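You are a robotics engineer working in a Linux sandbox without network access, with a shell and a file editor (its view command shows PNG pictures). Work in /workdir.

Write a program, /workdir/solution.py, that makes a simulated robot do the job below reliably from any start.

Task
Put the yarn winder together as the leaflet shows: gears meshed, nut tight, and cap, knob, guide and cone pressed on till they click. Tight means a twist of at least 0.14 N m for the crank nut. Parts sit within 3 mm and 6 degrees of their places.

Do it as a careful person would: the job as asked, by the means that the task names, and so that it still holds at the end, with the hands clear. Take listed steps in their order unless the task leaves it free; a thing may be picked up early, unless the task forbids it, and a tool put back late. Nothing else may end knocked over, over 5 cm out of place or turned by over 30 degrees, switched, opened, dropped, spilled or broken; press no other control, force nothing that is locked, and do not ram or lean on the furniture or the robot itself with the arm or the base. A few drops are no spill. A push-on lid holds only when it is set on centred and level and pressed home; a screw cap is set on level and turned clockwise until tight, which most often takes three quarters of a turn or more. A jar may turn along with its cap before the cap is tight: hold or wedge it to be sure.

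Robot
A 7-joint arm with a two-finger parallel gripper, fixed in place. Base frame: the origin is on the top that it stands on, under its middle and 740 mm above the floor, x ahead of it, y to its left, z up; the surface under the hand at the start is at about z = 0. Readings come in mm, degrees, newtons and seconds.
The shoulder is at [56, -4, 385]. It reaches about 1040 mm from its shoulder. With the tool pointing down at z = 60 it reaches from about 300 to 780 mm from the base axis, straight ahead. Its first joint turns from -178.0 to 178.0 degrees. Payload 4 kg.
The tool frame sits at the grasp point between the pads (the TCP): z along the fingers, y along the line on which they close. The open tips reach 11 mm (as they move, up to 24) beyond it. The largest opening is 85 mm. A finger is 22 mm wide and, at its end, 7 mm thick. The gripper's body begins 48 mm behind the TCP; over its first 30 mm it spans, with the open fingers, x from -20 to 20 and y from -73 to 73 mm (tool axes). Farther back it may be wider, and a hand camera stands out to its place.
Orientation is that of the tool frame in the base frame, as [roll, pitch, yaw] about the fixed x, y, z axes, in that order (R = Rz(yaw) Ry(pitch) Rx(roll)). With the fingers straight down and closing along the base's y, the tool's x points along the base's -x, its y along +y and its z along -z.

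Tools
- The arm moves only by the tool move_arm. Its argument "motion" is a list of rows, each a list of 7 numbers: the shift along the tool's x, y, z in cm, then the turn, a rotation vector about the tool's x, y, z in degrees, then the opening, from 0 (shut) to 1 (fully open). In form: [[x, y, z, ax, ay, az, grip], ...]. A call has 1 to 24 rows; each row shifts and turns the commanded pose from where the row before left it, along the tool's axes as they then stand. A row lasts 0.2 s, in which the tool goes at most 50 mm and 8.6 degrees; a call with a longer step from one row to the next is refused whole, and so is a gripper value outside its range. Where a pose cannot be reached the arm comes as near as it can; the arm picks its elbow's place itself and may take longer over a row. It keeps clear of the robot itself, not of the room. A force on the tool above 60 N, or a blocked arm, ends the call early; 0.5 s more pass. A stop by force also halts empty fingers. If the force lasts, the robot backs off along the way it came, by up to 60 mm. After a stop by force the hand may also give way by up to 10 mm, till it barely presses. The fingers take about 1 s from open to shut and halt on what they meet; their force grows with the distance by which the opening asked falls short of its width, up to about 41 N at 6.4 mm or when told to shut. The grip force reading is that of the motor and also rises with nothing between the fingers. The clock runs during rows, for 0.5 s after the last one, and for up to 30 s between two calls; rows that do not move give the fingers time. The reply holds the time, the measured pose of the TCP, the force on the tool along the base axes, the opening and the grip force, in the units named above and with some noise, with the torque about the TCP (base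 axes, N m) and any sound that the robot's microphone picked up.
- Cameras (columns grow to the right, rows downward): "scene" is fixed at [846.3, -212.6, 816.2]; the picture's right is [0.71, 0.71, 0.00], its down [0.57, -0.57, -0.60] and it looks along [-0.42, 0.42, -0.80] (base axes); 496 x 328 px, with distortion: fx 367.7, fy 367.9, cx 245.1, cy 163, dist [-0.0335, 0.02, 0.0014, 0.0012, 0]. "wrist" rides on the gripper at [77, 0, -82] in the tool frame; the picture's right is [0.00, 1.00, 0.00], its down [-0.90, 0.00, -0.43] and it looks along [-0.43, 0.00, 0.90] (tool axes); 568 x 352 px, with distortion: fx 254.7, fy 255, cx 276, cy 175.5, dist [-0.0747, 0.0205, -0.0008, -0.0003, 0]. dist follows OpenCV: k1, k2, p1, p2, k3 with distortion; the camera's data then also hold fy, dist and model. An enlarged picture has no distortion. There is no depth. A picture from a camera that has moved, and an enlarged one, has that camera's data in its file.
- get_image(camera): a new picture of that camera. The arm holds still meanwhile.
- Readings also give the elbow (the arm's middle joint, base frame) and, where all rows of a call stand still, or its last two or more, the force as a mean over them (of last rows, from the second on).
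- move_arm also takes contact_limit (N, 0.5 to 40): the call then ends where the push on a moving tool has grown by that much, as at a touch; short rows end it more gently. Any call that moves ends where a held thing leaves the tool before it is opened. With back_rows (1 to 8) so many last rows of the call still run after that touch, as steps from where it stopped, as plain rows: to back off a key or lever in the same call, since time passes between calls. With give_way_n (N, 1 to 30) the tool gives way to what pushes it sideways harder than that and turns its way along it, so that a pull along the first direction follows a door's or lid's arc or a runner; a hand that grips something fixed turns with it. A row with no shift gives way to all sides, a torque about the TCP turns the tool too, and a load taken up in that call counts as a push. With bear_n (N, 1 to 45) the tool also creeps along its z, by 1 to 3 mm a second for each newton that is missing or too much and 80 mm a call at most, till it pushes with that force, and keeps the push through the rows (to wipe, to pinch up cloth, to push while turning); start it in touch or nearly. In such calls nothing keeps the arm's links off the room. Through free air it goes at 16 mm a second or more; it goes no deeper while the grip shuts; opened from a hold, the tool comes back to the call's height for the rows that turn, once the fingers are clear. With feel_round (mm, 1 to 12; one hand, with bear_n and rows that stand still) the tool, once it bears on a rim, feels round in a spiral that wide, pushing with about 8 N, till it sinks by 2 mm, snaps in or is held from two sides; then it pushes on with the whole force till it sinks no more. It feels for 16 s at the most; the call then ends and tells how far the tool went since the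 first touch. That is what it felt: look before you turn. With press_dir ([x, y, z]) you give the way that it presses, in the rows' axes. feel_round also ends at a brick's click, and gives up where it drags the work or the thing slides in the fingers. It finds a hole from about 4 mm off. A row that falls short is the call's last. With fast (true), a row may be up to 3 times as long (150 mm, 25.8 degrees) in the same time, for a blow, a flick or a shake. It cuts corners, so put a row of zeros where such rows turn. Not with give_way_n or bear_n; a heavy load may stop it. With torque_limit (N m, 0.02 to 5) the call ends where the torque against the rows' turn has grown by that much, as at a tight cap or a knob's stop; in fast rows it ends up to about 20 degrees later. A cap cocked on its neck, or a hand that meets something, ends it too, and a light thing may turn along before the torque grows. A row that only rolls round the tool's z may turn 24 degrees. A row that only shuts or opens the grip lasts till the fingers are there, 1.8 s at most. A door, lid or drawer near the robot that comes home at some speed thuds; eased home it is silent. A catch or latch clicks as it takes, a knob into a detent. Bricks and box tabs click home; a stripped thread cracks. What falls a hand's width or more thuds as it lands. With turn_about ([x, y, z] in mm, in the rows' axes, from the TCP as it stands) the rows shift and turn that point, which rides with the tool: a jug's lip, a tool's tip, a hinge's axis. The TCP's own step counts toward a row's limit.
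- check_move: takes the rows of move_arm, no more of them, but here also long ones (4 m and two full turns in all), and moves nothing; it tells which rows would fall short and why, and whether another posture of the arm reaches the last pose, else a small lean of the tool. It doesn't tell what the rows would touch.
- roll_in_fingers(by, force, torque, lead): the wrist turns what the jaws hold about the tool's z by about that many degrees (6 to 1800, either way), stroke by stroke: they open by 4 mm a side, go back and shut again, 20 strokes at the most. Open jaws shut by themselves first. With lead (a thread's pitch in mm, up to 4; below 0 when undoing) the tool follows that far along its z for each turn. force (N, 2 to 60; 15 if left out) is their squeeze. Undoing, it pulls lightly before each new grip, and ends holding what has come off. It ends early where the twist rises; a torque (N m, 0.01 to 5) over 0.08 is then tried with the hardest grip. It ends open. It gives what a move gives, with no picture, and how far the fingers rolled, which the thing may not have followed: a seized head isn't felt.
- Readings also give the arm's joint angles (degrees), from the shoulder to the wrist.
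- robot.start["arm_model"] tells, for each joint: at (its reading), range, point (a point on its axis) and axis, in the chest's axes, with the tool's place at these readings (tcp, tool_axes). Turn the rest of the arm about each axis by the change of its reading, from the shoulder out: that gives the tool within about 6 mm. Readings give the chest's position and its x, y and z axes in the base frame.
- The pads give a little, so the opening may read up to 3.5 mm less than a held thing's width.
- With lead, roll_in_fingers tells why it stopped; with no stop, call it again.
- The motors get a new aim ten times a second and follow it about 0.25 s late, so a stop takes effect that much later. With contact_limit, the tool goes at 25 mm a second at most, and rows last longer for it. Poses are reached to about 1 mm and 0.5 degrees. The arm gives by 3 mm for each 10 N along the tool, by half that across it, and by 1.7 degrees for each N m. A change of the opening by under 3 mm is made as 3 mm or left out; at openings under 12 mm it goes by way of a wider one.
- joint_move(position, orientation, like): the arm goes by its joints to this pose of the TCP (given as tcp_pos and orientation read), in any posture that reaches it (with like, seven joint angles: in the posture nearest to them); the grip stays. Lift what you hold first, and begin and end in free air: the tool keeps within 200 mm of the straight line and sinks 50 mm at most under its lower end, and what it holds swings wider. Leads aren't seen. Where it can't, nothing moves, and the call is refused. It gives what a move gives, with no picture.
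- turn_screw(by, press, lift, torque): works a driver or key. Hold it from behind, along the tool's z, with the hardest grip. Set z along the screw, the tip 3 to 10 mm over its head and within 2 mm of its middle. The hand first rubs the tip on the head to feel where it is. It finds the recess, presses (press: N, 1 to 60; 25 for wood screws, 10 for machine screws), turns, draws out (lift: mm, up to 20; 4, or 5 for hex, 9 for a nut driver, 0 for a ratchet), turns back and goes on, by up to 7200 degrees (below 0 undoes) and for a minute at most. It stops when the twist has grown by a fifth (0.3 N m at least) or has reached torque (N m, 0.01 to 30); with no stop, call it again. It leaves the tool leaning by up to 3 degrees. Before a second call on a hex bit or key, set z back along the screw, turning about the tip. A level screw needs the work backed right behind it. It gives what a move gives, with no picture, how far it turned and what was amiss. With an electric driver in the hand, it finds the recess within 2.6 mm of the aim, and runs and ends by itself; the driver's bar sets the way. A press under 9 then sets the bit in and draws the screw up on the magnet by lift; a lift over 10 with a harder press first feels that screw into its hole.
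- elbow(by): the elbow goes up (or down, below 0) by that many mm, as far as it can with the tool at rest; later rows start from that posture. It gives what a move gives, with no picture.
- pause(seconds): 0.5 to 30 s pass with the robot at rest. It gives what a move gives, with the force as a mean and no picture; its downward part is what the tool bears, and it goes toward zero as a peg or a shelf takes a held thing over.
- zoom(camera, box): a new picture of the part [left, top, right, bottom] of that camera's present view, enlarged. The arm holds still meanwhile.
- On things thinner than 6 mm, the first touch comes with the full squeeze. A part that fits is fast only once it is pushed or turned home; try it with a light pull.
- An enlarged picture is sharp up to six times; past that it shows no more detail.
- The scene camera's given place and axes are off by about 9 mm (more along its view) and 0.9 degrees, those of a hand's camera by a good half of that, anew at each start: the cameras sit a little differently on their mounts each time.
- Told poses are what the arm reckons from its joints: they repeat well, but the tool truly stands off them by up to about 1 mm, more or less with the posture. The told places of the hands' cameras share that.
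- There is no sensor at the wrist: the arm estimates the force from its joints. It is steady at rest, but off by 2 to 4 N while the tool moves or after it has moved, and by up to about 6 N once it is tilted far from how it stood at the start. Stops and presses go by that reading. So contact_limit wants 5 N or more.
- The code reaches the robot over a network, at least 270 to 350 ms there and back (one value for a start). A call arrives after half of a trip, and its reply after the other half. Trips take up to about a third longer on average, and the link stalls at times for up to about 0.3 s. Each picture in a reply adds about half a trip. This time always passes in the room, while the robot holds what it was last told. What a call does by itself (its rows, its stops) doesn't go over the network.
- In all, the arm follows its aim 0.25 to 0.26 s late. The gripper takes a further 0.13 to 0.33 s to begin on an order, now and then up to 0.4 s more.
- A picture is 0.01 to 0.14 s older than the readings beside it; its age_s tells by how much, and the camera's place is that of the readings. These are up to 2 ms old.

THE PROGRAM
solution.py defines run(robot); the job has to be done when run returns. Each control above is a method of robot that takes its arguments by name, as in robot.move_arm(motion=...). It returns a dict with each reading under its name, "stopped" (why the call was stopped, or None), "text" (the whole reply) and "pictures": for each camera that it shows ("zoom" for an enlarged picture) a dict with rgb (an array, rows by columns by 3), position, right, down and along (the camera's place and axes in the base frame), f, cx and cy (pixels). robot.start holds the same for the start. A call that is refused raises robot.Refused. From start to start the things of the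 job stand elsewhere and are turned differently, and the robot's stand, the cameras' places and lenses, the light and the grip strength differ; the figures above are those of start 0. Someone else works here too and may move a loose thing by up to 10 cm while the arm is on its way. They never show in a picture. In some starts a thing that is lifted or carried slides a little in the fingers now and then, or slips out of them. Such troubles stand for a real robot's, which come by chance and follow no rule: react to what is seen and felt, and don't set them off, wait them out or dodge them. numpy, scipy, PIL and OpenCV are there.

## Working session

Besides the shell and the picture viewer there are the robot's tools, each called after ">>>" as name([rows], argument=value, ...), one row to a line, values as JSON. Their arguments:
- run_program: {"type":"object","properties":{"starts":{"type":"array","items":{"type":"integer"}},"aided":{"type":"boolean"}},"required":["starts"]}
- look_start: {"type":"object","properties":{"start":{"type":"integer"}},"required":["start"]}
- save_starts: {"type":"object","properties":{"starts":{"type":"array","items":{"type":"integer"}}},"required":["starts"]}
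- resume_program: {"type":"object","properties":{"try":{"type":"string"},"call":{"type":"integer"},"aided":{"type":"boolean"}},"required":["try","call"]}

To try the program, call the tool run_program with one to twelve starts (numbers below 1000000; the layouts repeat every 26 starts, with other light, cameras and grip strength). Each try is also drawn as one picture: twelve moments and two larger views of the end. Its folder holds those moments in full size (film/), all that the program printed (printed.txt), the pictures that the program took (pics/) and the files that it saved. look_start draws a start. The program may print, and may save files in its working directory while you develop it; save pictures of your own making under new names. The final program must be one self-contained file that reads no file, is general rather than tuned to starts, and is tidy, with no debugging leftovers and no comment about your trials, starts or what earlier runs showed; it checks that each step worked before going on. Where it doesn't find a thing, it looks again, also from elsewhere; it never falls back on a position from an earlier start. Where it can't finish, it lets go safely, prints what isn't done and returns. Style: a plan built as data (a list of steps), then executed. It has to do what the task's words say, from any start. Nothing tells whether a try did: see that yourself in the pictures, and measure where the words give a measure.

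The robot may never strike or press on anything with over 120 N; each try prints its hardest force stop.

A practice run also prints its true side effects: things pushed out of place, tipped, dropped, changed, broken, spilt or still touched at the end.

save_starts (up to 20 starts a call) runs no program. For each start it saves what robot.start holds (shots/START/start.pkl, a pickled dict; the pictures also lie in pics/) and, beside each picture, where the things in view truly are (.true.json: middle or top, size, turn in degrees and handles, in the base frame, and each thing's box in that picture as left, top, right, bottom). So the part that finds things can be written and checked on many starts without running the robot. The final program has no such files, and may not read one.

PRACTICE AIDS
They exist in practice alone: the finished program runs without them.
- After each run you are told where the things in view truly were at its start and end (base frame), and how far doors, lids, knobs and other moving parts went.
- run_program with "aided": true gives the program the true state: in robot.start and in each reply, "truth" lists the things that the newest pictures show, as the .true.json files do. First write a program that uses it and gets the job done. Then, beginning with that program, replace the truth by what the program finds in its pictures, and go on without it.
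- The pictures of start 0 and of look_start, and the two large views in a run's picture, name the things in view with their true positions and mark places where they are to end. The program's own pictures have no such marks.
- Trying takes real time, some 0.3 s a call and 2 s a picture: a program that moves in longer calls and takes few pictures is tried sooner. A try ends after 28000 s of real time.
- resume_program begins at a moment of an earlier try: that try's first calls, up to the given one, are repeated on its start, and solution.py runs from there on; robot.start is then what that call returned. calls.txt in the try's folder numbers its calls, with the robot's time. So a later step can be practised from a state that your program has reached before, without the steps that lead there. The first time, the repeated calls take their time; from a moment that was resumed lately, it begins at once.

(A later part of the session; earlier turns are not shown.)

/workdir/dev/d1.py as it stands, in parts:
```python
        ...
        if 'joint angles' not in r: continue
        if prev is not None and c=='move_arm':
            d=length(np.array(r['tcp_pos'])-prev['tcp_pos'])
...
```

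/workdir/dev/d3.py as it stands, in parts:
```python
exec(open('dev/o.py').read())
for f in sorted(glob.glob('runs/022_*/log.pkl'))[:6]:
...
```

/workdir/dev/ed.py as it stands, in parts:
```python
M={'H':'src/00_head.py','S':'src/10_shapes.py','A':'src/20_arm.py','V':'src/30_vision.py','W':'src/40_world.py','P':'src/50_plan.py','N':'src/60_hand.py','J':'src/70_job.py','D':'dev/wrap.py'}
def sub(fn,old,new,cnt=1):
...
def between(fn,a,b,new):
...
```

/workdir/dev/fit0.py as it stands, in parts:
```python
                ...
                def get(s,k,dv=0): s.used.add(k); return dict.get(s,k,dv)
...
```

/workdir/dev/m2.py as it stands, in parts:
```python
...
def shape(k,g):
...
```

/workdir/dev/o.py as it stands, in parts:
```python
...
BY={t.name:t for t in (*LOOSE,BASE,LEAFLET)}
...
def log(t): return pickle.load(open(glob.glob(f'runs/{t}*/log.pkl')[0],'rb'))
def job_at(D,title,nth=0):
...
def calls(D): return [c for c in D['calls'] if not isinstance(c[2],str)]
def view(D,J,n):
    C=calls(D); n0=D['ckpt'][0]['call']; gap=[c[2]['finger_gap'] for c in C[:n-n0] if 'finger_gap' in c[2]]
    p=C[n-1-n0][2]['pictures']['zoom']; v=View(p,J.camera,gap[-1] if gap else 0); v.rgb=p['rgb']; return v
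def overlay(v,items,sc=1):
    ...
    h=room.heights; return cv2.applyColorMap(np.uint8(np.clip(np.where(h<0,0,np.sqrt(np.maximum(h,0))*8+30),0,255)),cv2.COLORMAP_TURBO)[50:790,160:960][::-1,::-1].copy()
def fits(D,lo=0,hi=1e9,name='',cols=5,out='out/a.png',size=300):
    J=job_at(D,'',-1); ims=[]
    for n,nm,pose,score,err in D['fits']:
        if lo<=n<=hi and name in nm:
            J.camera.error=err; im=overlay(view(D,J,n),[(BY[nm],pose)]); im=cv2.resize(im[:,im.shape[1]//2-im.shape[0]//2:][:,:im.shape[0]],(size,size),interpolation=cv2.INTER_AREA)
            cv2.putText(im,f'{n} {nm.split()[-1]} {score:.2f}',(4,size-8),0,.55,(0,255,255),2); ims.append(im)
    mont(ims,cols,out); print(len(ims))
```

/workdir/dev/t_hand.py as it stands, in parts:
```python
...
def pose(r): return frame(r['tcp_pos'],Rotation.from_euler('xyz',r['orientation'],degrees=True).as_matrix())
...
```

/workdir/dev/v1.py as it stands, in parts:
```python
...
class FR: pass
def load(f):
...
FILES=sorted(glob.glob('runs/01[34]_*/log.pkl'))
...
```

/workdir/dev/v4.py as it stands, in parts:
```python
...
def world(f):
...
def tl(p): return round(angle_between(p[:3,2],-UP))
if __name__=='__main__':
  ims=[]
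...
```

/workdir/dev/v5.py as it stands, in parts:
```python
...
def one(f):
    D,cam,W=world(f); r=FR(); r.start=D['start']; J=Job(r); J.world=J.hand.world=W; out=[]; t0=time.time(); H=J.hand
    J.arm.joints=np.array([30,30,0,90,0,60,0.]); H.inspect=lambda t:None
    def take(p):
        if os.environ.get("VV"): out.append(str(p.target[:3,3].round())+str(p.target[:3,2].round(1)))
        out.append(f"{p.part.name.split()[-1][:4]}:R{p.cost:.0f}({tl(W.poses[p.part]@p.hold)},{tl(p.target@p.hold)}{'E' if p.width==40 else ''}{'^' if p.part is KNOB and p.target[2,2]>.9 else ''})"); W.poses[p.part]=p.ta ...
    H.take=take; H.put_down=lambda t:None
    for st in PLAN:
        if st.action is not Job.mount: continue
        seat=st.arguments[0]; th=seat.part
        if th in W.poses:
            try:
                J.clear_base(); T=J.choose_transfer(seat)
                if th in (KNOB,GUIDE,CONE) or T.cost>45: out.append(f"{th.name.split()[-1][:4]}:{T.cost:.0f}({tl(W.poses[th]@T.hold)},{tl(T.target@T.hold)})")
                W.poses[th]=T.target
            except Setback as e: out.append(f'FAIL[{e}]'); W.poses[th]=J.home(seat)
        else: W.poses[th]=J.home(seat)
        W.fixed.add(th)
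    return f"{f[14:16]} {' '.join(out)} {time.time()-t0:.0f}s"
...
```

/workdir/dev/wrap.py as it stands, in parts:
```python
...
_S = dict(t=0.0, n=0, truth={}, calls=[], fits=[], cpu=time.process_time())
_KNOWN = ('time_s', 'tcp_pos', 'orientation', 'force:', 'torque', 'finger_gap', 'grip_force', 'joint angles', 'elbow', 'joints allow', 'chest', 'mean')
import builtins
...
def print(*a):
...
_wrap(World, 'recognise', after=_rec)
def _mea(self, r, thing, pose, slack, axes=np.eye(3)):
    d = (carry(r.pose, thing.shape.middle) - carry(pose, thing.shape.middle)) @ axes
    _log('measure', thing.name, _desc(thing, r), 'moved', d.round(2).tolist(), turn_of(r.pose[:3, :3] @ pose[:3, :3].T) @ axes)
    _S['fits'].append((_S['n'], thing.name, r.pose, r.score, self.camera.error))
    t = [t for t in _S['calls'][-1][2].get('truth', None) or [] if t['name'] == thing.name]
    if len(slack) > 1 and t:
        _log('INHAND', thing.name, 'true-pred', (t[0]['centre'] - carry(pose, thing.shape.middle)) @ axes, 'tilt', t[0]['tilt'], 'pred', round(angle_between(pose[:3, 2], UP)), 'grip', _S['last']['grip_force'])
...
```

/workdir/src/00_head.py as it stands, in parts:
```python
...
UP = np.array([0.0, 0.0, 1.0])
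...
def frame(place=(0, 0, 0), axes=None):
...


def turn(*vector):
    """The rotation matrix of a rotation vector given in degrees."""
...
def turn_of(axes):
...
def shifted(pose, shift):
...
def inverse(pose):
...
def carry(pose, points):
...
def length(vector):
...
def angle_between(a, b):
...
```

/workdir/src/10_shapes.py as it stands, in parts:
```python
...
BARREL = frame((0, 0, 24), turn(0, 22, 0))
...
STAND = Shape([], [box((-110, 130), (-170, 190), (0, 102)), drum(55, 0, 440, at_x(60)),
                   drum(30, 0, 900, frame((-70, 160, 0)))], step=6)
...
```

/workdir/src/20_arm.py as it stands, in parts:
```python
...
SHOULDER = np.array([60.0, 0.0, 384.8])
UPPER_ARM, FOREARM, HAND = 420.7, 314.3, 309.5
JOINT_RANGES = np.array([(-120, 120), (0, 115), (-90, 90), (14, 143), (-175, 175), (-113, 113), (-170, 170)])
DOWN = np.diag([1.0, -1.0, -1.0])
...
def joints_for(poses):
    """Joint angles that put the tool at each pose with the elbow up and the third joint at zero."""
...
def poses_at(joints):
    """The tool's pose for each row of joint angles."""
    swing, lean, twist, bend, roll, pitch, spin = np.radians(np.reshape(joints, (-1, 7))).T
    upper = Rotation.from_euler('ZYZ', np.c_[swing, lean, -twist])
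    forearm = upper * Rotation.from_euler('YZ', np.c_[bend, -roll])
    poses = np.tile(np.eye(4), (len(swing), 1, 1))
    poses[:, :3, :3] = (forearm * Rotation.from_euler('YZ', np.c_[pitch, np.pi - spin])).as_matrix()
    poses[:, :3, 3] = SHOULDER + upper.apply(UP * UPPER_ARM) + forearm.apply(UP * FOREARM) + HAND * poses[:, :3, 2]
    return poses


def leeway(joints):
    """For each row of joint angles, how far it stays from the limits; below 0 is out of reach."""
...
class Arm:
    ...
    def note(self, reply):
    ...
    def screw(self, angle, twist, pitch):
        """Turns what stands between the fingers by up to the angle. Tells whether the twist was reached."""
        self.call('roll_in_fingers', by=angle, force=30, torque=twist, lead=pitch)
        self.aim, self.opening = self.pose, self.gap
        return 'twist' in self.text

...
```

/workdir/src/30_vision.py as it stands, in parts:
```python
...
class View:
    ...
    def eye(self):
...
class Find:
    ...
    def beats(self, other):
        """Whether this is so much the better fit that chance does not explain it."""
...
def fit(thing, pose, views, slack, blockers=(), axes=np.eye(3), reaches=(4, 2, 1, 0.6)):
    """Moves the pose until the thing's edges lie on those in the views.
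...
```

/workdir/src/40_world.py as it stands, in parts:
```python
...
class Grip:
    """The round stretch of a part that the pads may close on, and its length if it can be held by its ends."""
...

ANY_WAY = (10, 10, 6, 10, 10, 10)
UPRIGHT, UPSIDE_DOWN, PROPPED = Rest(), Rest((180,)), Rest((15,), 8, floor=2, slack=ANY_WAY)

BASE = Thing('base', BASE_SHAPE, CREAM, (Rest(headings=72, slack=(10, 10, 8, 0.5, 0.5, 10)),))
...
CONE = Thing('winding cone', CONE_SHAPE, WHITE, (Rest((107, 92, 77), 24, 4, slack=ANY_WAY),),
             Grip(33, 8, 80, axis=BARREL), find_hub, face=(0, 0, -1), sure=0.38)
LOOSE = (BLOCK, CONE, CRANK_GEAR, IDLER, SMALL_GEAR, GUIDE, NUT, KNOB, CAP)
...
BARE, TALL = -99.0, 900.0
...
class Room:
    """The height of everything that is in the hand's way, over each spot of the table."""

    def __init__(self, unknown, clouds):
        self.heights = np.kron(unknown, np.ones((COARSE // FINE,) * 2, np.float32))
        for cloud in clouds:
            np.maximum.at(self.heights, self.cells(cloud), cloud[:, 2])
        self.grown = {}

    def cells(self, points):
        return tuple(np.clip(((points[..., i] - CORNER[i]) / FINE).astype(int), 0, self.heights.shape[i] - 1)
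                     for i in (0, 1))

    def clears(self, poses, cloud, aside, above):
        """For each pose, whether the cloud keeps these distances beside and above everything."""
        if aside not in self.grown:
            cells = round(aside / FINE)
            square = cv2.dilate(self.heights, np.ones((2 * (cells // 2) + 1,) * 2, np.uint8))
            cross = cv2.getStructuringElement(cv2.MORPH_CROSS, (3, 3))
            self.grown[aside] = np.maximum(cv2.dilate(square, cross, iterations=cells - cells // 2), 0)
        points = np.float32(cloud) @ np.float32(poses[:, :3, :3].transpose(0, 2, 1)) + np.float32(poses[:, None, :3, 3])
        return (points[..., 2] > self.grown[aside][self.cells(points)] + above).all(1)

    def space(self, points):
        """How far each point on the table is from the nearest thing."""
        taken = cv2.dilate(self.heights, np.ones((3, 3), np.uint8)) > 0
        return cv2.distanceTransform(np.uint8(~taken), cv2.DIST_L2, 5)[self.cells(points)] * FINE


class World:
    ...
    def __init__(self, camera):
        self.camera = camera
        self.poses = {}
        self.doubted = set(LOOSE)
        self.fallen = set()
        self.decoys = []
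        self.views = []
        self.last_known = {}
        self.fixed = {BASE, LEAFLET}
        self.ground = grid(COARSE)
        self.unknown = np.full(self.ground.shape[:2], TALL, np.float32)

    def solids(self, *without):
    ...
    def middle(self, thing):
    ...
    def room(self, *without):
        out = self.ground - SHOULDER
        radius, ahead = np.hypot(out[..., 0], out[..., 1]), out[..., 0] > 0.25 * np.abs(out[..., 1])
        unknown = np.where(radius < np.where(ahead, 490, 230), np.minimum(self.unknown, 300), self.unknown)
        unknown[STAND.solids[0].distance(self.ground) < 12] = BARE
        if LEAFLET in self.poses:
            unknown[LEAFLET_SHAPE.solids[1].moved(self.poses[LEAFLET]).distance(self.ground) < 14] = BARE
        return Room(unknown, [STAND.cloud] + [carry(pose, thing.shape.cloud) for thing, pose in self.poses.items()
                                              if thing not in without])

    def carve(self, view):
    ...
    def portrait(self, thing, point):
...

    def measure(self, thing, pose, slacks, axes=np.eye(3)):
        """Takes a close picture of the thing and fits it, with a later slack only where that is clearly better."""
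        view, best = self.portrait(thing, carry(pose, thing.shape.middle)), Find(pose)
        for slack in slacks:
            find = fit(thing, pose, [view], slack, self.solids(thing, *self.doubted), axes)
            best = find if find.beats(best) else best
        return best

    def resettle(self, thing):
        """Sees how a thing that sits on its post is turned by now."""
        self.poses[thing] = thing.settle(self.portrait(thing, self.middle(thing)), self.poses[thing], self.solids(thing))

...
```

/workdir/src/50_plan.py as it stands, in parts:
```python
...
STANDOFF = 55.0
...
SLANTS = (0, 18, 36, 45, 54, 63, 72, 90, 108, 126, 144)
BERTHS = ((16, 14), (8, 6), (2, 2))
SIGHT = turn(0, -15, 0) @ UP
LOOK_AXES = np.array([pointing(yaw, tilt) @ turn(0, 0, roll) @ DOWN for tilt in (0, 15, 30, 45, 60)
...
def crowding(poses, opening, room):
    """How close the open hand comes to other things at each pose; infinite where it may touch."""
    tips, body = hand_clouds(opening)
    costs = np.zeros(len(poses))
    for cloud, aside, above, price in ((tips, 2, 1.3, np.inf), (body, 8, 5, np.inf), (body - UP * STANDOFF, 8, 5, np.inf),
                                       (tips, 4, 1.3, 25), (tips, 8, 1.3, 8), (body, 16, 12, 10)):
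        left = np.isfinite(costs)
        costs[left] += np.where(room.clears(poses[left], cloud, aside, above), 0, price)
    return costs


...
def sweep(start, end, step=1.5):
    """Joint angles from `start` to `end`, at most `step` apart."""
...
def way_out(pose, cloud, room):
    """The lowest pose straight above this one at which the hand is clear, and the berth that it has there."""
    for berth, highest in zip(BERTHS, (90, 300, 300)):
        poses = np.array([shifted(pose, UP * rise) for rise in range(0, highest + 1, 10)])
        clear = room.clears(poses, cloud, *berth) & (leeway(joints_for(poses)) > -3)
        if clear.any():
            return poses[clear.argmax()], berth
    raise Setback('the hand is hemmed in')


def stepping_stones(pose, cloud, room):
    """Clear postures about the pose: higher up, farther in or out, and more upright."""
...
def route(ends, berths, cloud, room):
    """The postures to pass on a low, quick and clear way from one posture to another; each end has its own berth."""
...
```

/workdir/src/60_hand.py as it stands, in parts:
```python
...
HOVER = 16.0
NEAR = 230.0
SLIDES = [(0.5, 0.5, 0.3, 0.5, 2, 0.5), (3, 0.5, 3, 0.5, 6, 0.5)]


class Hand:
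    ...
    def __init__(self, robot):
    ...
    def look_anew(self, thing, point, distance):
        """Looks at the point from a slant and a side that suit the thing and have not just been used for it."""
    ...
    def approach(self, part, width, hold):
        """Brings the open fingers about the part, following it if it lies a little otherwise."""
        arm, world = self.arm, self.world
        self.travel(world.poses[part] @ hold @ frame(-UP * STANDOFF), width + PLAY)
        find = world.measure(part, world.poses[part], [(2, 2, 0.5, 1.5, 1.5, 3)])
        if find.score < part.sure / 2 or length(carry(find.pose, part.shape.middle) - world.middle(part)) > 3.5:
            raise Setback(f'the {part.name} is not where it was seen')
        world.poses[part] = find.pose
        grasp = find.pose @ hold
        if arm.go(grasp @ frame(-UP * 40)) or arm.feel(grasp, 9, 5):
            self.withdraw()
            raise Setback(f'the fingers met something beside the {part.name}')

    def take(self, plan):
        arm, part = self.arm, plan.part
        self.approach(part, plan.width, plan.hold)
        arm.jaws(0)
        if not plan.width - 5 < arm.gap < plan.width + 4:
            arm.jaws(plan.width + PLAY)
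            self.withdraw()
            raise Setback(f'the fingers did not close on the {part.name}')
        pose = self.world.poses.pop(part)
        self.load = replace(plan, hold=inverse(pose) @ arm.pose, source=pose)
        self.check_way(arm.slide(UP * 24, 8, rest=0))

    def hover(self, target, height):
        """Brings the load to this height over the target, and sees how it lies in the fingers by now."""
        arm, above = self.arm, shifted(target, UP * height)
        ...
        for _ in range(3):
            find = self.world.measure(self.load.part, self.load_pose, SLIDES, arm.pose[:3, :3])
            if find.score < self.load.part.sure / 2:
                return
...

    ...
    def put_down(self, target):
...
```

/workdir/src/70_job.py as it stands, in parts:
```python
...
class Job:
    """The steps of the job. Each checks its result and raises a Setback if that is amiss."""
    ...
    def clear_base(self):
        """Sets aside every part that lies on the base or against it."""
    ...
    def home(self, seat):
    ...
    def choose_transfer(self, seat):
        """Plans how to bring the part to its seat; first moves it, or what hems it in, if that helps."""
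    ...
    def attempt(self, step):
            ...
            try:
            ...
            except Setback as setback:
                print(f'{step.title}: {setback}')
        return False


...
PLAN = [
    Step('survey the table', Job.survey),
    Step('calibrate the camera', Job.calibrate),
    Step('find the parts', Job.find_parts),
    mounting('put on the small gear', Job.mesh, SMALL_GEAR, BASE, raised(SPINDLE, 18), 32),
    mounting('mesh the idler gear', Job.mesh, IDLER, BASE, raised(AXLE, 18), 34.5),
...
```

```bash
cd /workdir && python3 - <<'E'
import sys; sys.path.insert(0,'dev')
from ed import *
sub('A','UPPER_ARM, FOREARM, HAND = 420.7, 314.3, 309.5','UPPER_ARM, FOREARM, HAND = 420.7, 314.3, 309.5\nELBOW_OFFSET = np.array([0, 12.5, 0])')
sub('A','''    poses[:, :3, 3] = SHOULDER + upper.apply(UP * UPPER_ARM) + forearm.apply(UP * FOREARM) + HAND * poses[:, :3, 2]
''','''    elbow = upper.apply(UP * UPPER_ARM + ELBOW_OFFSET) - Rotation.from_rotvec(np.outer(swing, UP)).apply(ELBOW_OFFSET)
    poses[:, :3, 3] = SHOULDER + elbow + forearm.apply(UP * FOREARM) + HAND * poses[:, :3, 2]
''')
sub('P','BERTHS = ((16, 14), (8, 6), (2, 2))\n','BERTHS = ((16, 14), (8, 6), (2, 1))\n')
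sub('P','''    for berth, highest in zip(BERTHS, (90, 300, 300)):
        poses = np.array([shifted(pose, UP * rise) for rise in range(0, highest + 1, 10)])
        clear = room.clears(poses, cloud, *berth) & (leeway(joints_for(poses)) > -3)
        if clear.any():
            return poses[clear.argmax()], berth
''','''    for (aside, above), highest in zip(BERTHS, (100, 300, 300)):
        poses = np.array([shifted(pose, UP * rise) for rise in range(0, highest + 1, 5)])
        clear = room.clears(poses, cloud, aside + 6, above + 3) & (leeway(joints_for(poses)) > -3)
        if clear.any():
            return poses[clear.argmax()], (aside, above)
''')
# snags
sub('W','''    def __init__(self, unknown, clouds):
        self.heights''','''    def __init__(self, unknown, clouds, snags):
        self.snags = snags
        self.heights''')
sub('W','''    """The height of everything that is in the hand's way, over each spot of the table."""''','''    """The height of all that is in the hand's way, over each spot of the table; and poses that led to setbacks."""''')
sub('W','''        return Room(unknown, [STAND.cloud] + [carry(pose, thing.shape.cloud) for thing, pose in self.poses.items()
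                                              if thing not in without])
''','''        clouds = [carry(pose, thing.shape.cloud) for thing, pose in self.poses.items() if thing not in without]
        return Room(unknown, [STAND.cloud, *clouds], self.snags)
''')
sub('W','''        self.decoys = []
''','''        self.decoys = []
        self.snags = []
''')
sub('P','''    costs = np.zeros(len(poses))
    for cloud, aside, above, price in ((tips''','''    costs = np.zeros(len(poses))
    for snag in room.snags:
        is_near = np.linalg.norm((poses - snag)[:, :3, 3], axis=1) < 80
        costs += 20 * is_near * (np.linalg.norm((poses - snag)[:, :3, :3], axis=(1, 2)) < 0.6)
    for cloud, aside, above, price in ((tips''')
sub('J','''                print(f'{step.title}: {setback}')
''','''                print(f'{step.title}: {setback}')
                self.world.snags.append(self.hand.goal)
''')
sub('W','Grip(33, 8, 80, axis=BARREL)','Grip(35, 8, 80, axis=BARREL)')
sub('N','if not plan.width - 5 < arm.gap < plan.width + 4:','if not 0.8 * plan.width - 1 < arm.gap < 1.1 * plan.width + 2:')
E
cat > dev/v6.py <<'E'
# offline planner check with the real Job logic, real routes and stubbed robot; optional random falls
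import sys; sys.path.insert(0,'dev')
from v4 import *
import v1
exec(open('src/60_hand.py').read()+open('src/70_job.py').read(),v1.__dict__); from v1 import *
def rig(f):
    D,cam,W=world(f); r=FR(); r.start=D['start']; J=Job(r); J.world=J.hand.world=W; H=J.hand; A=J.arm
    A.joints=np.array([30,30,0,90,0,60,0.]); A.pose=A.aim=poses_at(A.joints)[0]; J.stat=dict(t=0,n=0,rows=0,top=0,cpu=0); J.out=[]
    def swing(pose,joints): J.stat['t']+=1.5+np.abs(joints-A.joints).max()/19; J.stat['n']+=1; A.pose=A.aim=pose; A.joints=joints; return False
    def go(*poses):
        J.stat['rows']=max(J.stat['rows'],length((poses[-1]-A.pose)[:3,3])); A.pose=A.aim=poses[-1]; A.joints=joints_for(A.pose)[0]; return False
    A.swing,A.go=swing,go; A.text=''; A.gap=99
    old=H.travel
    def travel(*a):
        t=time.time()
        try: old(*a)
        finally: J.stat['cpu']=max(J.stat['cpu'],time.time()-t)
    H.travel=travel
    H.inspect=lambda t:H.look_anew(t,W.middle(t),NEAR)
    def take(p):
        J.out.append(f"{p.part.name.split()[-1][:4]}:{'R' if p.target[2,3]<10 or p.target[2,2]<.9 else ''}{p.cost:.0f}({tl(W.poses[p.part]@p.hold)},{tl(p.target@p.hold)}{'E' if p.width==40 else ''})")
        g=W.poses[p.part]@p.hold; H.travel(g@frame(-UP*STANDOFF)); A.pose=A.aim=shifted(g,UP*24); A.joints=joints_for(A.pose)[0]; H.load=p; del W.poses[p.part]
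    def put(t,h=22):
        H.travel(shifted(t,UP*h)@H.load.hold); W.poses[H.load.part]=t; A.pose=A.aim=t@H.load.hold@frame(-UP*STANDOFF); A.joints=joints_for(A.pose)[0]; H.load=None
    H.take=take; H.put_down=put
    return J
def mount(J,seat):
    J.clear_base(); T=J.choose_transfer(seat); J.hand.take(T); J.hand.put_down(T.target,seat.entry+HOVER)
def one(f):
    J=rig(f); W=J.world; t0=time.time()
    for st in PLAN:
        if st.action is not Job.mount: continue
        seat=st.arguments[0]; th=seat.part
        if th in W.poses:
            try: mount(J,seat)
            except Setback as e: J.out.append(f'FAIL[{e}]'); W.poses[th]=J.home(seat); J.hand.load=None
        else: W.poses[th]=J.home(seat)
        W.fixed.add(th)
    s=J.stat
    return f"{f[14:16]} {' '.join(o for o in J.out if not o.endswith('(0,0)'))} | t{s['t']:.0f} n{s['n']} rows{s['rows']:.0f} cpu{s['cpu']:.1f} {time.time()-t0:.0f}s"
if __name__=='__main__':
    from multiprocessing import Pool
    fs=[f for f in FILES if len(sys.argv)<2 or f[14:16] in sys.argv[1:]]
    with Pool(2) as p:
        for s in p.imap(one,fs): print(s,flush=True)
E
OMP_NUM_THREADS=1 python3 dev/v6.py
```

```text
52 gear:R41(18,18) FAIL[there is no way to take the idler gear] knob:42(18,72) guid:57(54,54) cone:R140(19,17) cone:71(46,79) | t239 n65 rows80 cpu1.1 20s
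53 nut:32(36,36) cap:72(18,18) knob:R103(10,5E) knob:75(45,45) guid:53(54,54) cone:54(36,53) | t203 n57 rows85 cpu0.9 12s
54 cone:R124(1,1) knob:68(36,54) guid:45(54,54) cone:R117(17,17) cone:48(44,70) | t206 n54 rows25 cpu0.9 12s
55 knob:R103(30,0E) knob:89(36,54) guid:36(54,54) cone:65(51,60) | t158 n53 rows25 cpu0.5 10s
56 knob:R87(0,0E) knob:R38(36,54) guid:69(53,54) cone:55(17,69) | t182 n56 rows60 cpu0.3 15s
57 gear:R77(36,36) FAIL[the hand is hemmed in] FAIL[the hand is hemmed in] FAIL[the hand is hemmed in] FAIL[the hand is hemmed in] FAIL[the hand is hemmed in] FAIL[the hand is hemmed in] | t27 n10 rows25 cpu0.1 3s
58 knob:66(18,72) guid:54(53,54) cone:74(50,71) | t145 n45 rows60 cpu0.6 6s
59 gear:R32(18,18) knob:R37(36,54) guid:R157(45,45) guid:54(18,72) cone:R121(11,1) cone:63(23,79) | t260 n72 rows30 cpu1.1 28s
60 cone:R110(25,35) FAIL[there is no way to take the small gear] knob:R92(10,5E) knob:36(36,54) guid:55(55,54) cone:41(44,59) | t182 n50 rows55 cpu1.0 13s
61 cone:R105(38,35) knob:R95(10,5E) knob:54(27,63) guid:56(54,54) cone:28(44,42) | t169 n53 rows60 cpu0.5 10s
62 knob:R93(10,5E) knob:64(36,54) guid:57(54,54) cone:51(17,71) | t164 n48 rows60 cpu1.0 10s
63 knob:62(18,72) guid:57(54,54) cone:40(35,51) | t153 n44 rows25 cpu0.9 8s
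65 cone:R112(12,17) gear:R53(18,18) nut:22(18,18) knob:63(36,54) guid:46(54,54) cone:46(44,65) | t180 n53 rows50 cpu0.9 12s
66 cone:R127(17,17) gear:R61(18,18) knob:43(27,63) guid:56(54,54) cone:80(46,79) | t184 n53 rows80 cpu1.6 12s
67 cone:R117(10,1) knob:51(27,63) guid:53(54,54) cone:36(44,54) | t163 n46 rows30 cpu0.5 11s
68 gear:R51(18,18) cap:31(18,18) knob:41(27,63) guid:78(54,54) cone:R118(12,1) cone:66(23,79) | t236 n54 rows30 cpu1.4 13s
69 knob:R68(27,63) gear:R55(18,18) guid:68(55,54) cone:34(35,51) | t179 n55 rows85 cpu0.5 11s
70 cone:R124(10,1) knob:R83(10,10E) knob:48(36,54) guid:61(54,54) cone:57(35,68) | t187 n52 rows45 cpu1.2 12s
71 gear:R57(36,36) knob:46(27,63) guid:82(54,54) cone:51(40,62) | t151 n48 rows280 cpu0.5 11s
73 cone:R127(27,35) knob:R72(36,54) guid:69(54,54) cone:54(44,65) | t197 n54 rows70 cpu0.7 14s
74 cone:R117(28,17) knob:50(18,72) guid:53(54,54) cone:41(44,60) | t170 n47 rows30 cpu0.7 9s
75 nut:24(18,18) cap:31(18,18) knob:R99(10,10E) knob:39(45,45) guid:74(55,54) cone:46(20,68) | t175 n48 rows65 cpu0.4 9s
76 cone:R145(12,17) gear:R54(18,18) gear:R75(36,36) FAIL[the hand is hemmed in] knob:R63(36,54) guid:54(54,54) cone:65(44,75) | t201 n59 rows75 cpu1.6 15s
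77 gear:R50(18,18) knob:R104(30,0E) knob:39(18,72) cone:R118(14,1) guid:74(63,63) cone:38(44,54) | t206 n58 rows105 cpu0.4 13s
```

```bash
cd /workdir && cat > dev/d4.py <<'E'
import sys; sys.path.insert(0,'dev')
from v6 import *
import v6
old=v1.way_out
def wo(pose,cloud,room):
    try: return old(pose,cloud,room)
    except Setback:
        P=np.array([shifted(pose,UP*r) for r in range(0,100,10)]); print(pose[:3,3],pose[:3,2],joints_for(P).round(),[room.clears(P,cloud,a,4).astype(int) for a in (2,6,8,14)])
        pts=carry(pose,cloud); h=room.grown[8][room.cells(pts)]; bad=pts[:,2]<h+4; print(pts[bad][:5],cloud[bad][:5],h[bad][:5]); raise SystemExit
v1.way_out=wo
print(one([f for f in FILES if f[14:16]==sys.argv[1]][0]))
E
OMP_NUM_THREADS=1 python3 dev/d4.py 57; OMP_NUM_THREADS=1 python3 dev/d4.py 76
```

```text
[152.85 242.68  62.49] [-0.27 -0.52 -0.81] [[ 67.  57.   0. 107.  -3.  52.  -1.]
 [ 67.  56.   0. 107.  -3.  53.  -1.]
 [ 67.  54.   0. 107.  -3.  55.  -1.]
 [ 67.  53.   0. 107.  -3.  56.  -1.]
 [ 67.  52.   0. 108.  -3.  57.  -2.]
 [ 67.  50.   0. 108.  -2.  58.  -2.]
 [ 67.  49.   0. 108.  -2.  59.  -2.]
 [ 67.  48.   0. 108.  -2.  61.  -2.]
 [ 67.  46.   0. 108.  -2.  62.  -2.]
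 [ 67.  45.   0. 108.  -2.  63.  -2.]] [array([0, 0, 0, 0, 0, 0, 0, 0, 0, 0]), array([0, 0, 0, 0, 0, 0, 0, 0, 0, 0]), array([0, 0, 0, 0, 0, 0, 0, 0, 0, 0]), array([0, 0, 0, 0, 0, 0, 0, 0, 0, 0])]
[[119.6  235.26  51.33]
 [116.26 236.96  51.33]
 [110.36 251.24  24.01]
 [109.27 248.53  24.01]
 [108.36 245.76  24.01]] [[-11.   -26.25  21.78]
 [-11.   -30.    21.78]
 [ 13.18 -41.74  37.98]
 [ 10.83 -41.49  39.69]
 [  8.5  -41.03  41.38]] [900. 900. 900. 900. 900.]
[ 150.32 -231.06   62.48] [-0.51  0.29 -0.81] [[-52.  56.   0. 113.  18.  46.   6.]
 [-52.  54.   0. 114.  18.  47.   6.]
 [-52.  53.   0. 114.  17.  48.   7.]
 [-52.  51.   0. 114.  17.  49.   7.]
 [-52.  50.   0. 114.  17.  51.   8.]
 [-52.  48.   0. 115.  17.  52.   8.]
 [-52.  47.   0. 115.  16.  53.   9.]
 [-52.  46.   0. 115.  16.  55.   9.]
 [-52.  44.   0. 115.  16.  56.  10.]
 [-52.  43.   0. 115.  15.  57.  10.]] [array([0, 0, 0, 0, 0, 0, 0, 0, 0, 0]), array([0, 0, 0, 0, 0, 0, 0, 0, 0, 0]), array([0, 0, 0, 0, 0, 0, 0, 0, 0, 0]), array([0, 0, 0, 0, 0, 0, 0, 0, 0, 0])]
[[ 143.57 -184.55   24.01]
 [ 140.66 -184.55   24.01]
 [ 137.75 -184.75   24.01]
 [ 134.86 -185.16   24.01]
 [ 132.   -185.76   24.01]] [[ -0.92 -36.91  48.23]
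 [ -2.97 -35.45  49.71]
 [ -4.93 -33.82  51.14]
 [ -6.79 -32.02  52.49]
 [ -8.54 -30.07  53.76]] [300. 300. 300. 300. 300.]
```

```bash
cd /workdir && python3 - <<'E'
import sys; sys.path.insert(0,'dev')
from ed import *
between('P','def way_out(','def stepping_stones(','''def way_out(pose, cloud, room):
    """The lowest pose straight above this one at which the hand is clear, and the berth that it has there."""
    poses = np.array([shifted(pose, UP * rise) for rise in range(0, 105, 5)])
    poses = poses[leeway(joints_for(poses)) > -3]
    for aside, above in BERTHS:
        clear = room.clears(poses, cloud, aside + 6, above + 3)
        if clear.any():
            return poses[clear.argmax()], (aside, above)
    return [pose, *poses][-1], (0, -TALL)


''')
between('P','def route(','    for _ in range(1500)','''def route(ends, berths, cloud, room):
    """The postures to pass on a low, quick and clear way between two; near each end its own berth will do."""
    nodes = np.vstack([ends, *(stepping_stones(pose, cloud, room) for pose in poses_at(ends))])
    places = poses_at(nodes)[:, :3, 3]
    costs = 25 + np.abs(nodes[:, None] - nodes).max(-1) + 0.25 * np.abs(places[:, None, 2] - places[:, 2])

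    def are_clear(poses):
        clear = room.clears(poses, cloud, *BERTHS[0])
        for place, berth in zip(places, berths):
            near = ~clear & (np.linalg.norm(poses[:, :3, 3] - place, axis=1) < 70)
            clear[near] = room.clears(poses[near], cloud, *berth)
        return clear.all() and poses[:, 2, 2].max() < -0.1

    @functools.cache
    def is_clear(a, b):
        poses = poses_at(sweep(nodes[a], nodes[b]))
        return are_clear(poses[::8]) and are_clear(poses)

''')
E
OMP_NUM_THREADS=1 python3 dev/v6.py
```

```text
52 gear:R41(18,18) FAIL[there is no way to take the idler gear] knob:42(18,72) guid:57(54,54) cone:R140(19,17) cone:71(46,79) | t239 n65 rows80 cpu1.5 19s
53 nut:32(36,36) cap:72(18,18) knob:R103(10,5E) knob:75(45,45) guid:53(54,54) cone:54(36,53) | t203 n57 rows85 cpu0.9 11s
54 cone:R124(1,1) knob:68(36,54) guid:45(54,54) cone:R117(17,17) cone:48(44,70) | t206 n54 rows25 cpu1.1 13s
55 knob:R103(30,0E) knob:89(36,54) guid:36(54,54) cone:65(51,60) | t158 n53 rows25 cpu0.5 11s
56 knob:R87(0,0E) knob:R38(36,54) guid:69(53,54) cone:55(17,69) | t182 n56 rows60 cpu0.3 15s
57 gear:R77(36,36) nut:22(18,18) cap:55(18,18) knob:R92(10,10E) knob:42(45,45) guid:77(54,54) cone:33(35,51) | t223 n58 rows100 cpu0.5 9s
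58 knob:66(18,72) guid:54(53,54) cone:74(50,71) | t145 n45 rows60 cpu0.4 5s
59 gear:R32(18,18) knob:R37(36,54) guid:R157(45,45) guid:54(18,72) cone:R121(11,1) cone:63(23,79) | t260 n72 rows30 cpu0.9 19s
60 cone:R110(25,35) FAIL[there is no way to take the small gear] knob:R92(10,5E) knob:36(36,54) guid:55(55,54) cone:41(44,59) | t182 n50 rows55 cpu0.8 10s
61 cone:R105(38,35) knob:R95(10,5E) knob:54(27,63) guid:56(54,54) cone:28(44,42) | t169 n53 rows60 cpu0.4 7s
62 knob:R93(10,5E) knob:64(36,54) guid:57(54,54) cone:51(17,71) | t164 n48 rows60 cpu0.7 8s
63 knob:62(18,72) guid:57(54,54) cone:40(35,51) | t153 n44 rows25 cpu0.6 6s
65 cone:R112(12,17) gear:R53(18,18) nut:22(18,18) knob:63(36,54) guid:46(54,54) cone:46(44,65) | t180 n53 rows50 cpu0.7 10s
66 cone:R127(17,17) gear:R61(18,18) knob:43(27,63) guid:56(54,54) cone:80(46,79) | t184 n53 rows80 cpu1.3 9s
67 cone:R117(10,1) knob:51(27,63) guid:53(54,54) cone:36(44,54) | t163 n46 rows30 cpu0.8 10s
68 gear:R51(18,18) cap:31(18,18) knob:41(27,63) guid:78(54,54) cone:R118(12,1) cone:66(23,79) | t238 n55 rows30 cpu1.3 14s
69 knob:R68(27,63) gear:R55(18,18) guid:68(55,54) cone:34(35,51) | t179 n55 rows85 cpu0.4 11s
70 cone:R124(10,1) knob:R83(10,10E) knob:48(36,54) guid:61(54,54) cone:57(35,68) | t187 n52 rows45 cpu1.0 11s
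71 gear:R57(36,36) knob:46(27,63) guid:82(54,54) cone:51(40,62) | t149 n47 rows100 cpu0.5 10s
73 cone:R127(27,35) knob:R72(36,54) guid:69(54,54) cone:54(44,65) | t198 n54 rows70 cpu0.9 12s
74 cone:R117(28,17) knob:50(18,72) guid:53(54,54) cone:41(44,60) | t170 n47 rows30 cpu0.9 8s
75 nut:24(18,18) cap:31(18,18) knob:R99(10,10E) knob:39(45,45) guid:74(55,54) cone:46(20,68) | t175 n48 rows65 cpu0.3 8s
76 cone:R145(12,17) gear:R54(18,18) gear:R75(36,36) knob:44(36,54) guid:63(54,54) cone:80(56,68) | t219 n61 rows100 cpu0.5 12s
77 gear:R50(18,18) knob:R104(30,0E) knob:39(18,72) cone:R118(14,1) guid:74(63,63) cone:38(44,54) | t206 n58 rows80 cpu0.6 13s
```

```bash
cd /workdir && python3 - <<'E'
import sys; sys.path.insert(0,'dev')
from ed import *
between('W','    def measure(self','    def resettle(','''    def measure(self, thing, pose, slack, others=(), axes=np.eye(3)):
        """Takes a close picture and fits the thing; one of the other poses counts only if it is clearly better."""
        view, blockers = self.portrait(thing, carry(pose, thing.shape.middle)), self.solids(thing, *self.doubted)
        find = fit(thing, pose, [view], slack, blockers, axes)
        rival = max((fit(thing, other, [view], SLID, blockers, axes) for other in others),
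                    key=lambda find: find.support, default=find)
        return rival if rival.beats(find) else find

''')
sub('W','ANY_WAY = (10, 10, 6, 10, 10, 10)\n','ANY_WAY = (10, 10, 6, 10, 10, 10)\nHELD, SLID = (0.5, 0.5, 0.3, 0.5, 2, 0.5), (3, 0.5, 3, 0.5, 6, 0.5)\n')
sub('N','SLIDES = [(0.5, 0.5, 0.3, 0.5, 2, 0.5), (3, 0.5, 3, 0.5, 6, 0.5)]\n','''SLIDES = [frame((x, 0, z + 15), turn(0, angle, 0)) @ frame(-UP * 15)
          for angle in (0, -10, 10, -22, 22) for x, z in ((0, 0), (-5, 0), (5, 0), (-3, 5), (3, 5))]
''')
sub('N','find = world.measure(part, world.poses[part], [(2, 2, 0.5, 1.5, 1.5, 3)])','find = world.measure(part, world.poses[part], (2, 2, 0.5, 1.5, 1.5, 3))')
sub('N','''            find = self.world.measure(self.load.part, self.load_pose, SLIDES, arm.pose[:3, :3])
''','''            slid = [arm.pose @ slide @ inverse(self.load.hold) for slide in SLIDES]
            find = self.world.measure(self.load.part, self.load_pose, HELD, slid, arm.pose[:3, :3])
''')
sub('D','def _mea(self, r, thing, pose, slack, axes=np.eye(3)):','def _mea(self, r, thing, pose, slack, others=(), axes=np.eye(3)):')
sub('D','if len(slack) > 1 and t:','if len(others) and t:')
E
cat > dev/h2.py <<'E'
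# in-hand multi-start on logged pictures
import sys; sys.path.insert(0,'dev')
exec(open('dev/o.py').read())
def inhand(r):
    D=pickle.load(open(r,'rb')); J=job_at(D,'',-1); C=calls(D); n0=D['ckpt'][0]['call']; grasp=None
    F={n:(nm,pose) for n,nm,pose,s,e in D['fits']}; src=None; lastfit=None
    for i,(c,k,rep) in enumerate(C):
        n=i+1+n0
        if 'tcp_pos' in rep:
            J.arm.note(rep); held=rep['grip_force']>20 and rep['finger_gap']>10 and c!='roll_in_fingers' and (c!='move_arm' or k['motion'][-1][6]==0)
            if held and src is None and lastfit: src=(lastfit[0],inverse(lastfit[1])@J.arm.pose)
            if not held: src=None
        if n in F:
            if src and F[n][0]==src[0]:
                t=[t for t in rep.get('truth',[]) if t['name']==src[0]]
                if t: yield n,BY[src[0]],J.arm.pose@inverse(src[1]),view(D,J,n),t[0],J.arm.pose
            elif F[n][1] is not None: lastfit=F[n]
def one(r):
    out=[]; ims=[]
    for n,th,pose,v,t,tool in inhand(r):
        ax=tool[:3,:3]; t0=time.time(); f=fit(th,pose,[v],HELD,(),ax)
        g=max((fit(th,tool@s@inverse(tool)@pose,[v],SLID,(),ax) for s in SLIDES),key=lambda f:f.support)
        e=lambda p:np.round((carry(p,th.shape.middle)-t['centre'])@ax,1).tolist()
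        rot=lambda p:round(turn_of(p[:3,:3]@pose[:3,:3].T)@ax[:,1])
        if g.beats(f) or length(e(f.pose))>2.5 or f.score<.4:
            out.append(f"{r[5:16]} {n} {th.name[-5:]} sl{angle_between(-ax[:,2],pose[:3,2]):3.0f} pred{e(pose)} tight {f.score:.2f} {f.support:.0f} {e(f.pose)} r{rot(f.pose)} | rival {g.score:.2f} {g.support:.0f} {e(g.pose)} r{rot(g.pose)} {'BEATS' if g.beats(f) else ''} tt{t['tilt']-angle_between(pose[:3,2],UP):.0f} {time.time()-t0:.1f}s")
            im=overlay(v,[(th,(g if g.beats(f) else f).pose)]); im=cv2.resize(im[:,108:460],(300,300),interpolation=cv2.INTER_AREA); cv2.putText(im,f'{r[5:16]} {n}',(4,290),0,.55,(0,255,255),2); ims.append(im)
    return out,ims
if __name__=='__main__':
    from multiprocessing import Pool
    I=[]
    for out,ims in Pool(2).imap(one,sorted(f for a in sys.argv[1:] for f in glob.glob(f'runs/{a}*/log.pkl'))):
        I+=ims
        if out: print('\n'.join(out))
    mont(I[:24],6,'out/a.png')
E
OMP_NUM_THREADS=1 python3 dev/h2.py 022
```

```text
022_start0/ 94  gear sl  0 pred[0.7, 1.0, -0.1] tight 0.37 18 [0.7, 1.2, -0.1] r-1 | rival 0.45 27 [-1.7, 1.4, 3.5] r1  tt-0 0.5s
022_start0/ 193 e cap sl  0 pred[0.7, 0.1, 0.0] tight 0.27 2 [0.7, 0.2, 0.0] r0 | rival 0.35 5 [-0.0, 0.4, 2.8] r-12  tt-0 0.4s
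022_start0/ 219  knob sl 72 pred[0.9, -0.5, 0.9] tight 0.41 9 [1.3, -0.0, 1.0] r2 | rival 0.72 24 [0.9, 0.3, 3.9] r-3 BEATS tt3 0.4s
022_start0/ 249 guide sl 54 pred[0.9, -0.3, 1.8] tight 0.24 3 [1.1, 0.0, 1.8] r1 | rival 0.51 29 [2.2, -0.8, -3.5] r19 BEATS tt1 0.5s
022_start0/ 277  cone sl 69 pred[0.1, -0.5, -4.3] tight 0.20 -4 [0.9, -0.9, -4.1] r-3 | rival 0.36 31 [2.6, -0.3, -0.1] r-9 BEATS tt5 0.8s
022_start10 63  gear sl  0 pred[0.5, 0.5, -0.3] tight 0.37 19 [0.1, 0.2, -0.3] r-1 | rival 0.40 23 [-0.9, 0.2, 0.9] r0  tt1 0.6s
022_start10 160 e cap sl  0 pred[-0.5, 0.9, 0.0] tight 0.34 4 [-0.5, 1.0, 0.0] r0 | rival 0.49 9 [-3.3, 0.6, 4.7] r-9 BEATS tt-0 0.4s
022_start10 208  knob sl 45 pred[-1.9, 0.6, -1.1] tight 0.67 27 [-0.5, 0.1, -0.6] r1 | rival 0.90 40 [2.1, 0.1, -2.8] r3 BEATS tt1 0.4s
022_start10 210  knob sl 45 pred[-2.3, 0.1, -0.9] tight 0.51 17 [-1.1, -0.2, -0.5] r-1 | rival 0.94 42 [3.9, 0.0, -0.4] r14 BEATS tt-1 0.4s
022_start10 264  cone sl 71 pred[-0.1, 0.5, -1.7] tight 0.39 37 [0.6, 0.6, -1.6] r0 | rival 0.43 46 [1.2, 0.5, -0.9] r-3  tt1 0.8s
022_start13 203 e cap sl  0 pred[-0.4, 0.8, 1.0] tight 0.37 5 [-0.4, 1.0, 1.0] r0 | rival 0.50 10 [-2.6, 1.1, -0.2] r-28 BEATS tt1 0.4s
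022_start13 227  knob sl 54 pred[-0.5, 0.9, 0.9] tight 0.36 8 [-0.1, 1.2, 1.1] r2 | rival 0.90 40 [8.8, 1.1, 0.9] r22 BEATS tt0 0.4s
022_start13 281  cone sl 65 pred[1.0, -0.1, -4.4] tight 0.34 24 [1.4, -0.1, -4.3] r-2 | rival 0.49 56 [2.7, -0.1, -2.4] r-1 BEATS tt3 0.8s
022_start14 68  cone sl101 pred[5.9, 0.9, -1.1] tight 0.36 33 [5.6, 0.9, -1.1] r0 | rival 0.55 77 [1.1, 1.2, -1.2] r-8 BEATS tt3 1.2s
022_start14 70  cone sl101 pred[6.4, 1.1, -0.2] tight 0.39 40 [5.9, 1.1, -0.2] r-1 | rival 0.56 79 [2.1, 1.2, -0.8] r-8 BEATS tt2 1.0s
022_start2/ 179 e cap sl  0 pred[0.8, -0.1, 0.8] tight 0.27 2 [0.8, -0.2, 0.8] r0 | rival 0.30 3 [0.2, -0.1, 1.6] r-1  tt1 0.4s
022_start2/ 206  knob sl 54 pred[-0.7, -0.3, 0.5] tight 0.57 21 [0.1, 0.0, 0.7] r-1 | rival 0.86 38 [6.7, -0.2, 2.0] r23 BEATS tt-0 0.5s
022_start2/ 259  cone sl 79 pred[2.6, 0.8, -0.4] tight 0.36 30 [2.8, 0.3, -0.4] r0 | rival 0.41 42 [2.3, 0.5, 1.6] r-5  tt1 0.9s
022_start21 63  cone sl 79 pred[3.2, 0.1, -3.4] tight 0.28 13 [2.9, -0.3, -3.5] r-2 | rival 0.44 49 [-0.2, 0.4, -1.8] r-9 BEATS tt3 0.8s
022_start21 65  cone sl 79 pred[2.4, 0.4, -4.0] tight 0.29 15 [1.9, 0.3, -4.1] r-2 | rival 0.48 59 [-0.3, 0.8, -1.2] r-8 BEATS tt3 1.0s
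022_start21 206  knob sl 54 pred[-0.5, -1.0, -0.3] tight 0.47 15 [0.0, -0.9, -0.2] r-2 | rival 0.83 36 [4.8, -0.8, 0.3] r16 BEATS tt2 0.5s
022_start23 65  gear sl  0 pred[1.3, -0.3, -0.0] tight 0.38 19 [0.9, -0.5, -0.1] r-1 | rival 0.41 22 [-0.1, -0.6, 1.2] r0  tt-0 0.6s
022_start23 167 e cap sl 18 pred[1.0, -0.3, 0.3] tight 0.39 6 [1.0, -0.5, 0.3] r0 | rival 0.47 9 [-0.4, -0.3, 1.0] r-12  tt4 0.4s
022_start23 241 guide sl 54 pred[-3.0, -0.2, -1.2] tight 0.29 9 [-3.1, -0.1, -1.2] r0 | rival 0.42 28 [3.6, 0.0, -3.7] r-8 BEATS tt1 0.5s
022_start23 269  cone sl 69 pred[0.2, 0.1, -0.4] tight 0.30 17 [0.6, 0.4, -0.2] r-1 | rival 0.44 50 [3.7, 0.2, 1.0] r-7 BEATS tt-0 0.8s
022_start25 184 e cap sl  0 pred[-0.0, -0.1, 0.4] tight 0.24 1 [-0.1, -0.1, 0.4] r0 | rival 0.39 6 [-5.5, 0.3, 5.8] r-26 BEATS tt1 0.4s
022_start25 234  knob sl 63 pred[-0.6, 0.0, 1.3] tight 0.45 12 [-0.1, -0.2, 1.5] r1 | rival 0.68 27 [6.5, -0.1, 3.4] r23 BEATS tt-0 0.4s
022_start25 290 guide sl 54 pred[-0.1, 0.2, 1.2] tight 0.36 21 [0.0, 0.2, 1.3] r1 | rival 0.47 26 [-3.3, 0.3, -3.5] r13  tt1 0.5s
022_start3/ 166 e cap sl  0 pred[-0.7, 1.3, -0.1] tight 0.33 4 [-0.6, 1.1, -0.0] r0 | rival 0.59 13 [-6.4, 1.4, 5.9] r-25 BEATS tt1 0.5s
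022_start3/ 215  knob sl 54 pred[83.1, -1.0, 119.6] tight 0.00 -inf [83.1, -1.0, 119.6] r0 | rival 0.00 -inf [83.1, -1.0, 119.6] r0  tt20 0.2s
022_start4/ 192 e cap sl  0 pred[1.0, 0.6, 0.8] tight 0.37 5 [0.9, 0.7, 0.8] r0 | rival 0.43 7 [0.3, 0.8, 1.4] r-10  tt-0 0.4s
022_start4/ 275  knob sl 63 pred[-0.7, 0.3, 0.1] tight 0.33 6 [-0.3, -0.2, 0.3] r1 | rival 0.72 28 [4.5, 0.5, 5.2] r23 BEATS tt1 0.4s
022_start4/ 322 guide sl 54 pred[2.4, -0.5, 3.9] tight 0.21 -2 [2.3, -0.3, 3.9] r0 | rival 0.50 29 [-6.2, -1.1, 0.4] r13 BEATS tt2 0.7s
022_start4/ 350  cone sl 71 pred[1.2, -0.2, -1.7] tight 0.32 23 [2.1, 0.2, -1.5] r0 | rival 0.37 36 [3.0, -0.2, 1.0] r-5  tt-0 1.0s
022_start7/ 200 e cap sl  0 pred[0.4, -0.8, 1.0] tight 0.32 3 [0.3, -0.6, 1.0] r0 | rival 0.45 8 [-0.1, -0.2, 1.8] r-12 BEATS tt1 0.4s
022_start7/ 245  knob sl 54 pred[0.4, 0.0, -0.1] tight 0.28 3 [0.7, -0.1, -0.0] r0 | rival 0.74 30 [8.9, 0.6, 1.2] r24 BEATS tt1 0.4s
022_start7/ 272 guide sl 72 pred[0.8, 0.1, 2.2] tight 0.28 9 [1.0, 0.4, 2.3] r0 | rival 0.36 20 [-5.2, 0.5, 10.8] r-3  tt1 0.7s
022_start7/ 294 guide sl 63 pred[-2.2, 0.3, -2.3] tight 0.25 4 [-2.0, 0.9, -2.3] r-1 | rival 0.41 28 [0.4, 1.0, 3.1] r0 BEATS tt-0 0.6s
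022_start7/ 346  cone sl 75 pred[0.6, -2.6, -0.0] tight 0.46 52 [0.7, -2.6, 0.1] r0 | rival 0.52 64 [0.6, -2.5, 1.6] r0  tt-5 0.8s
022_start8/ 228 e cap sl  0 pred[0.8, 0.4, 0.9] tight 0.29 2 [0.7, 0.1, 0.9] r0 | rival 0.45 8 [-3.0, 0.3, 4.9] r10 BEATS tt1 0.4s
022_start8/ 272  knob sl 63 pred[-0.5, -0.5, -0.4] tight 0.33 5 [-0.4, -0.7, -0.4] r0 | rival 0.74 30 [5.1, -0.2, 6.1] r24 BEATS tt1 0.4s
022_start8/ 300 guide sl 54 pred[-0.4, -0.3, 0.6] tight 0.26 5 [-0.3, -0.5, 0.6] r1 | rival 0.37 20 [-8.1, -0.4, -0.9] r25 BEATS tt2 0.7s
```

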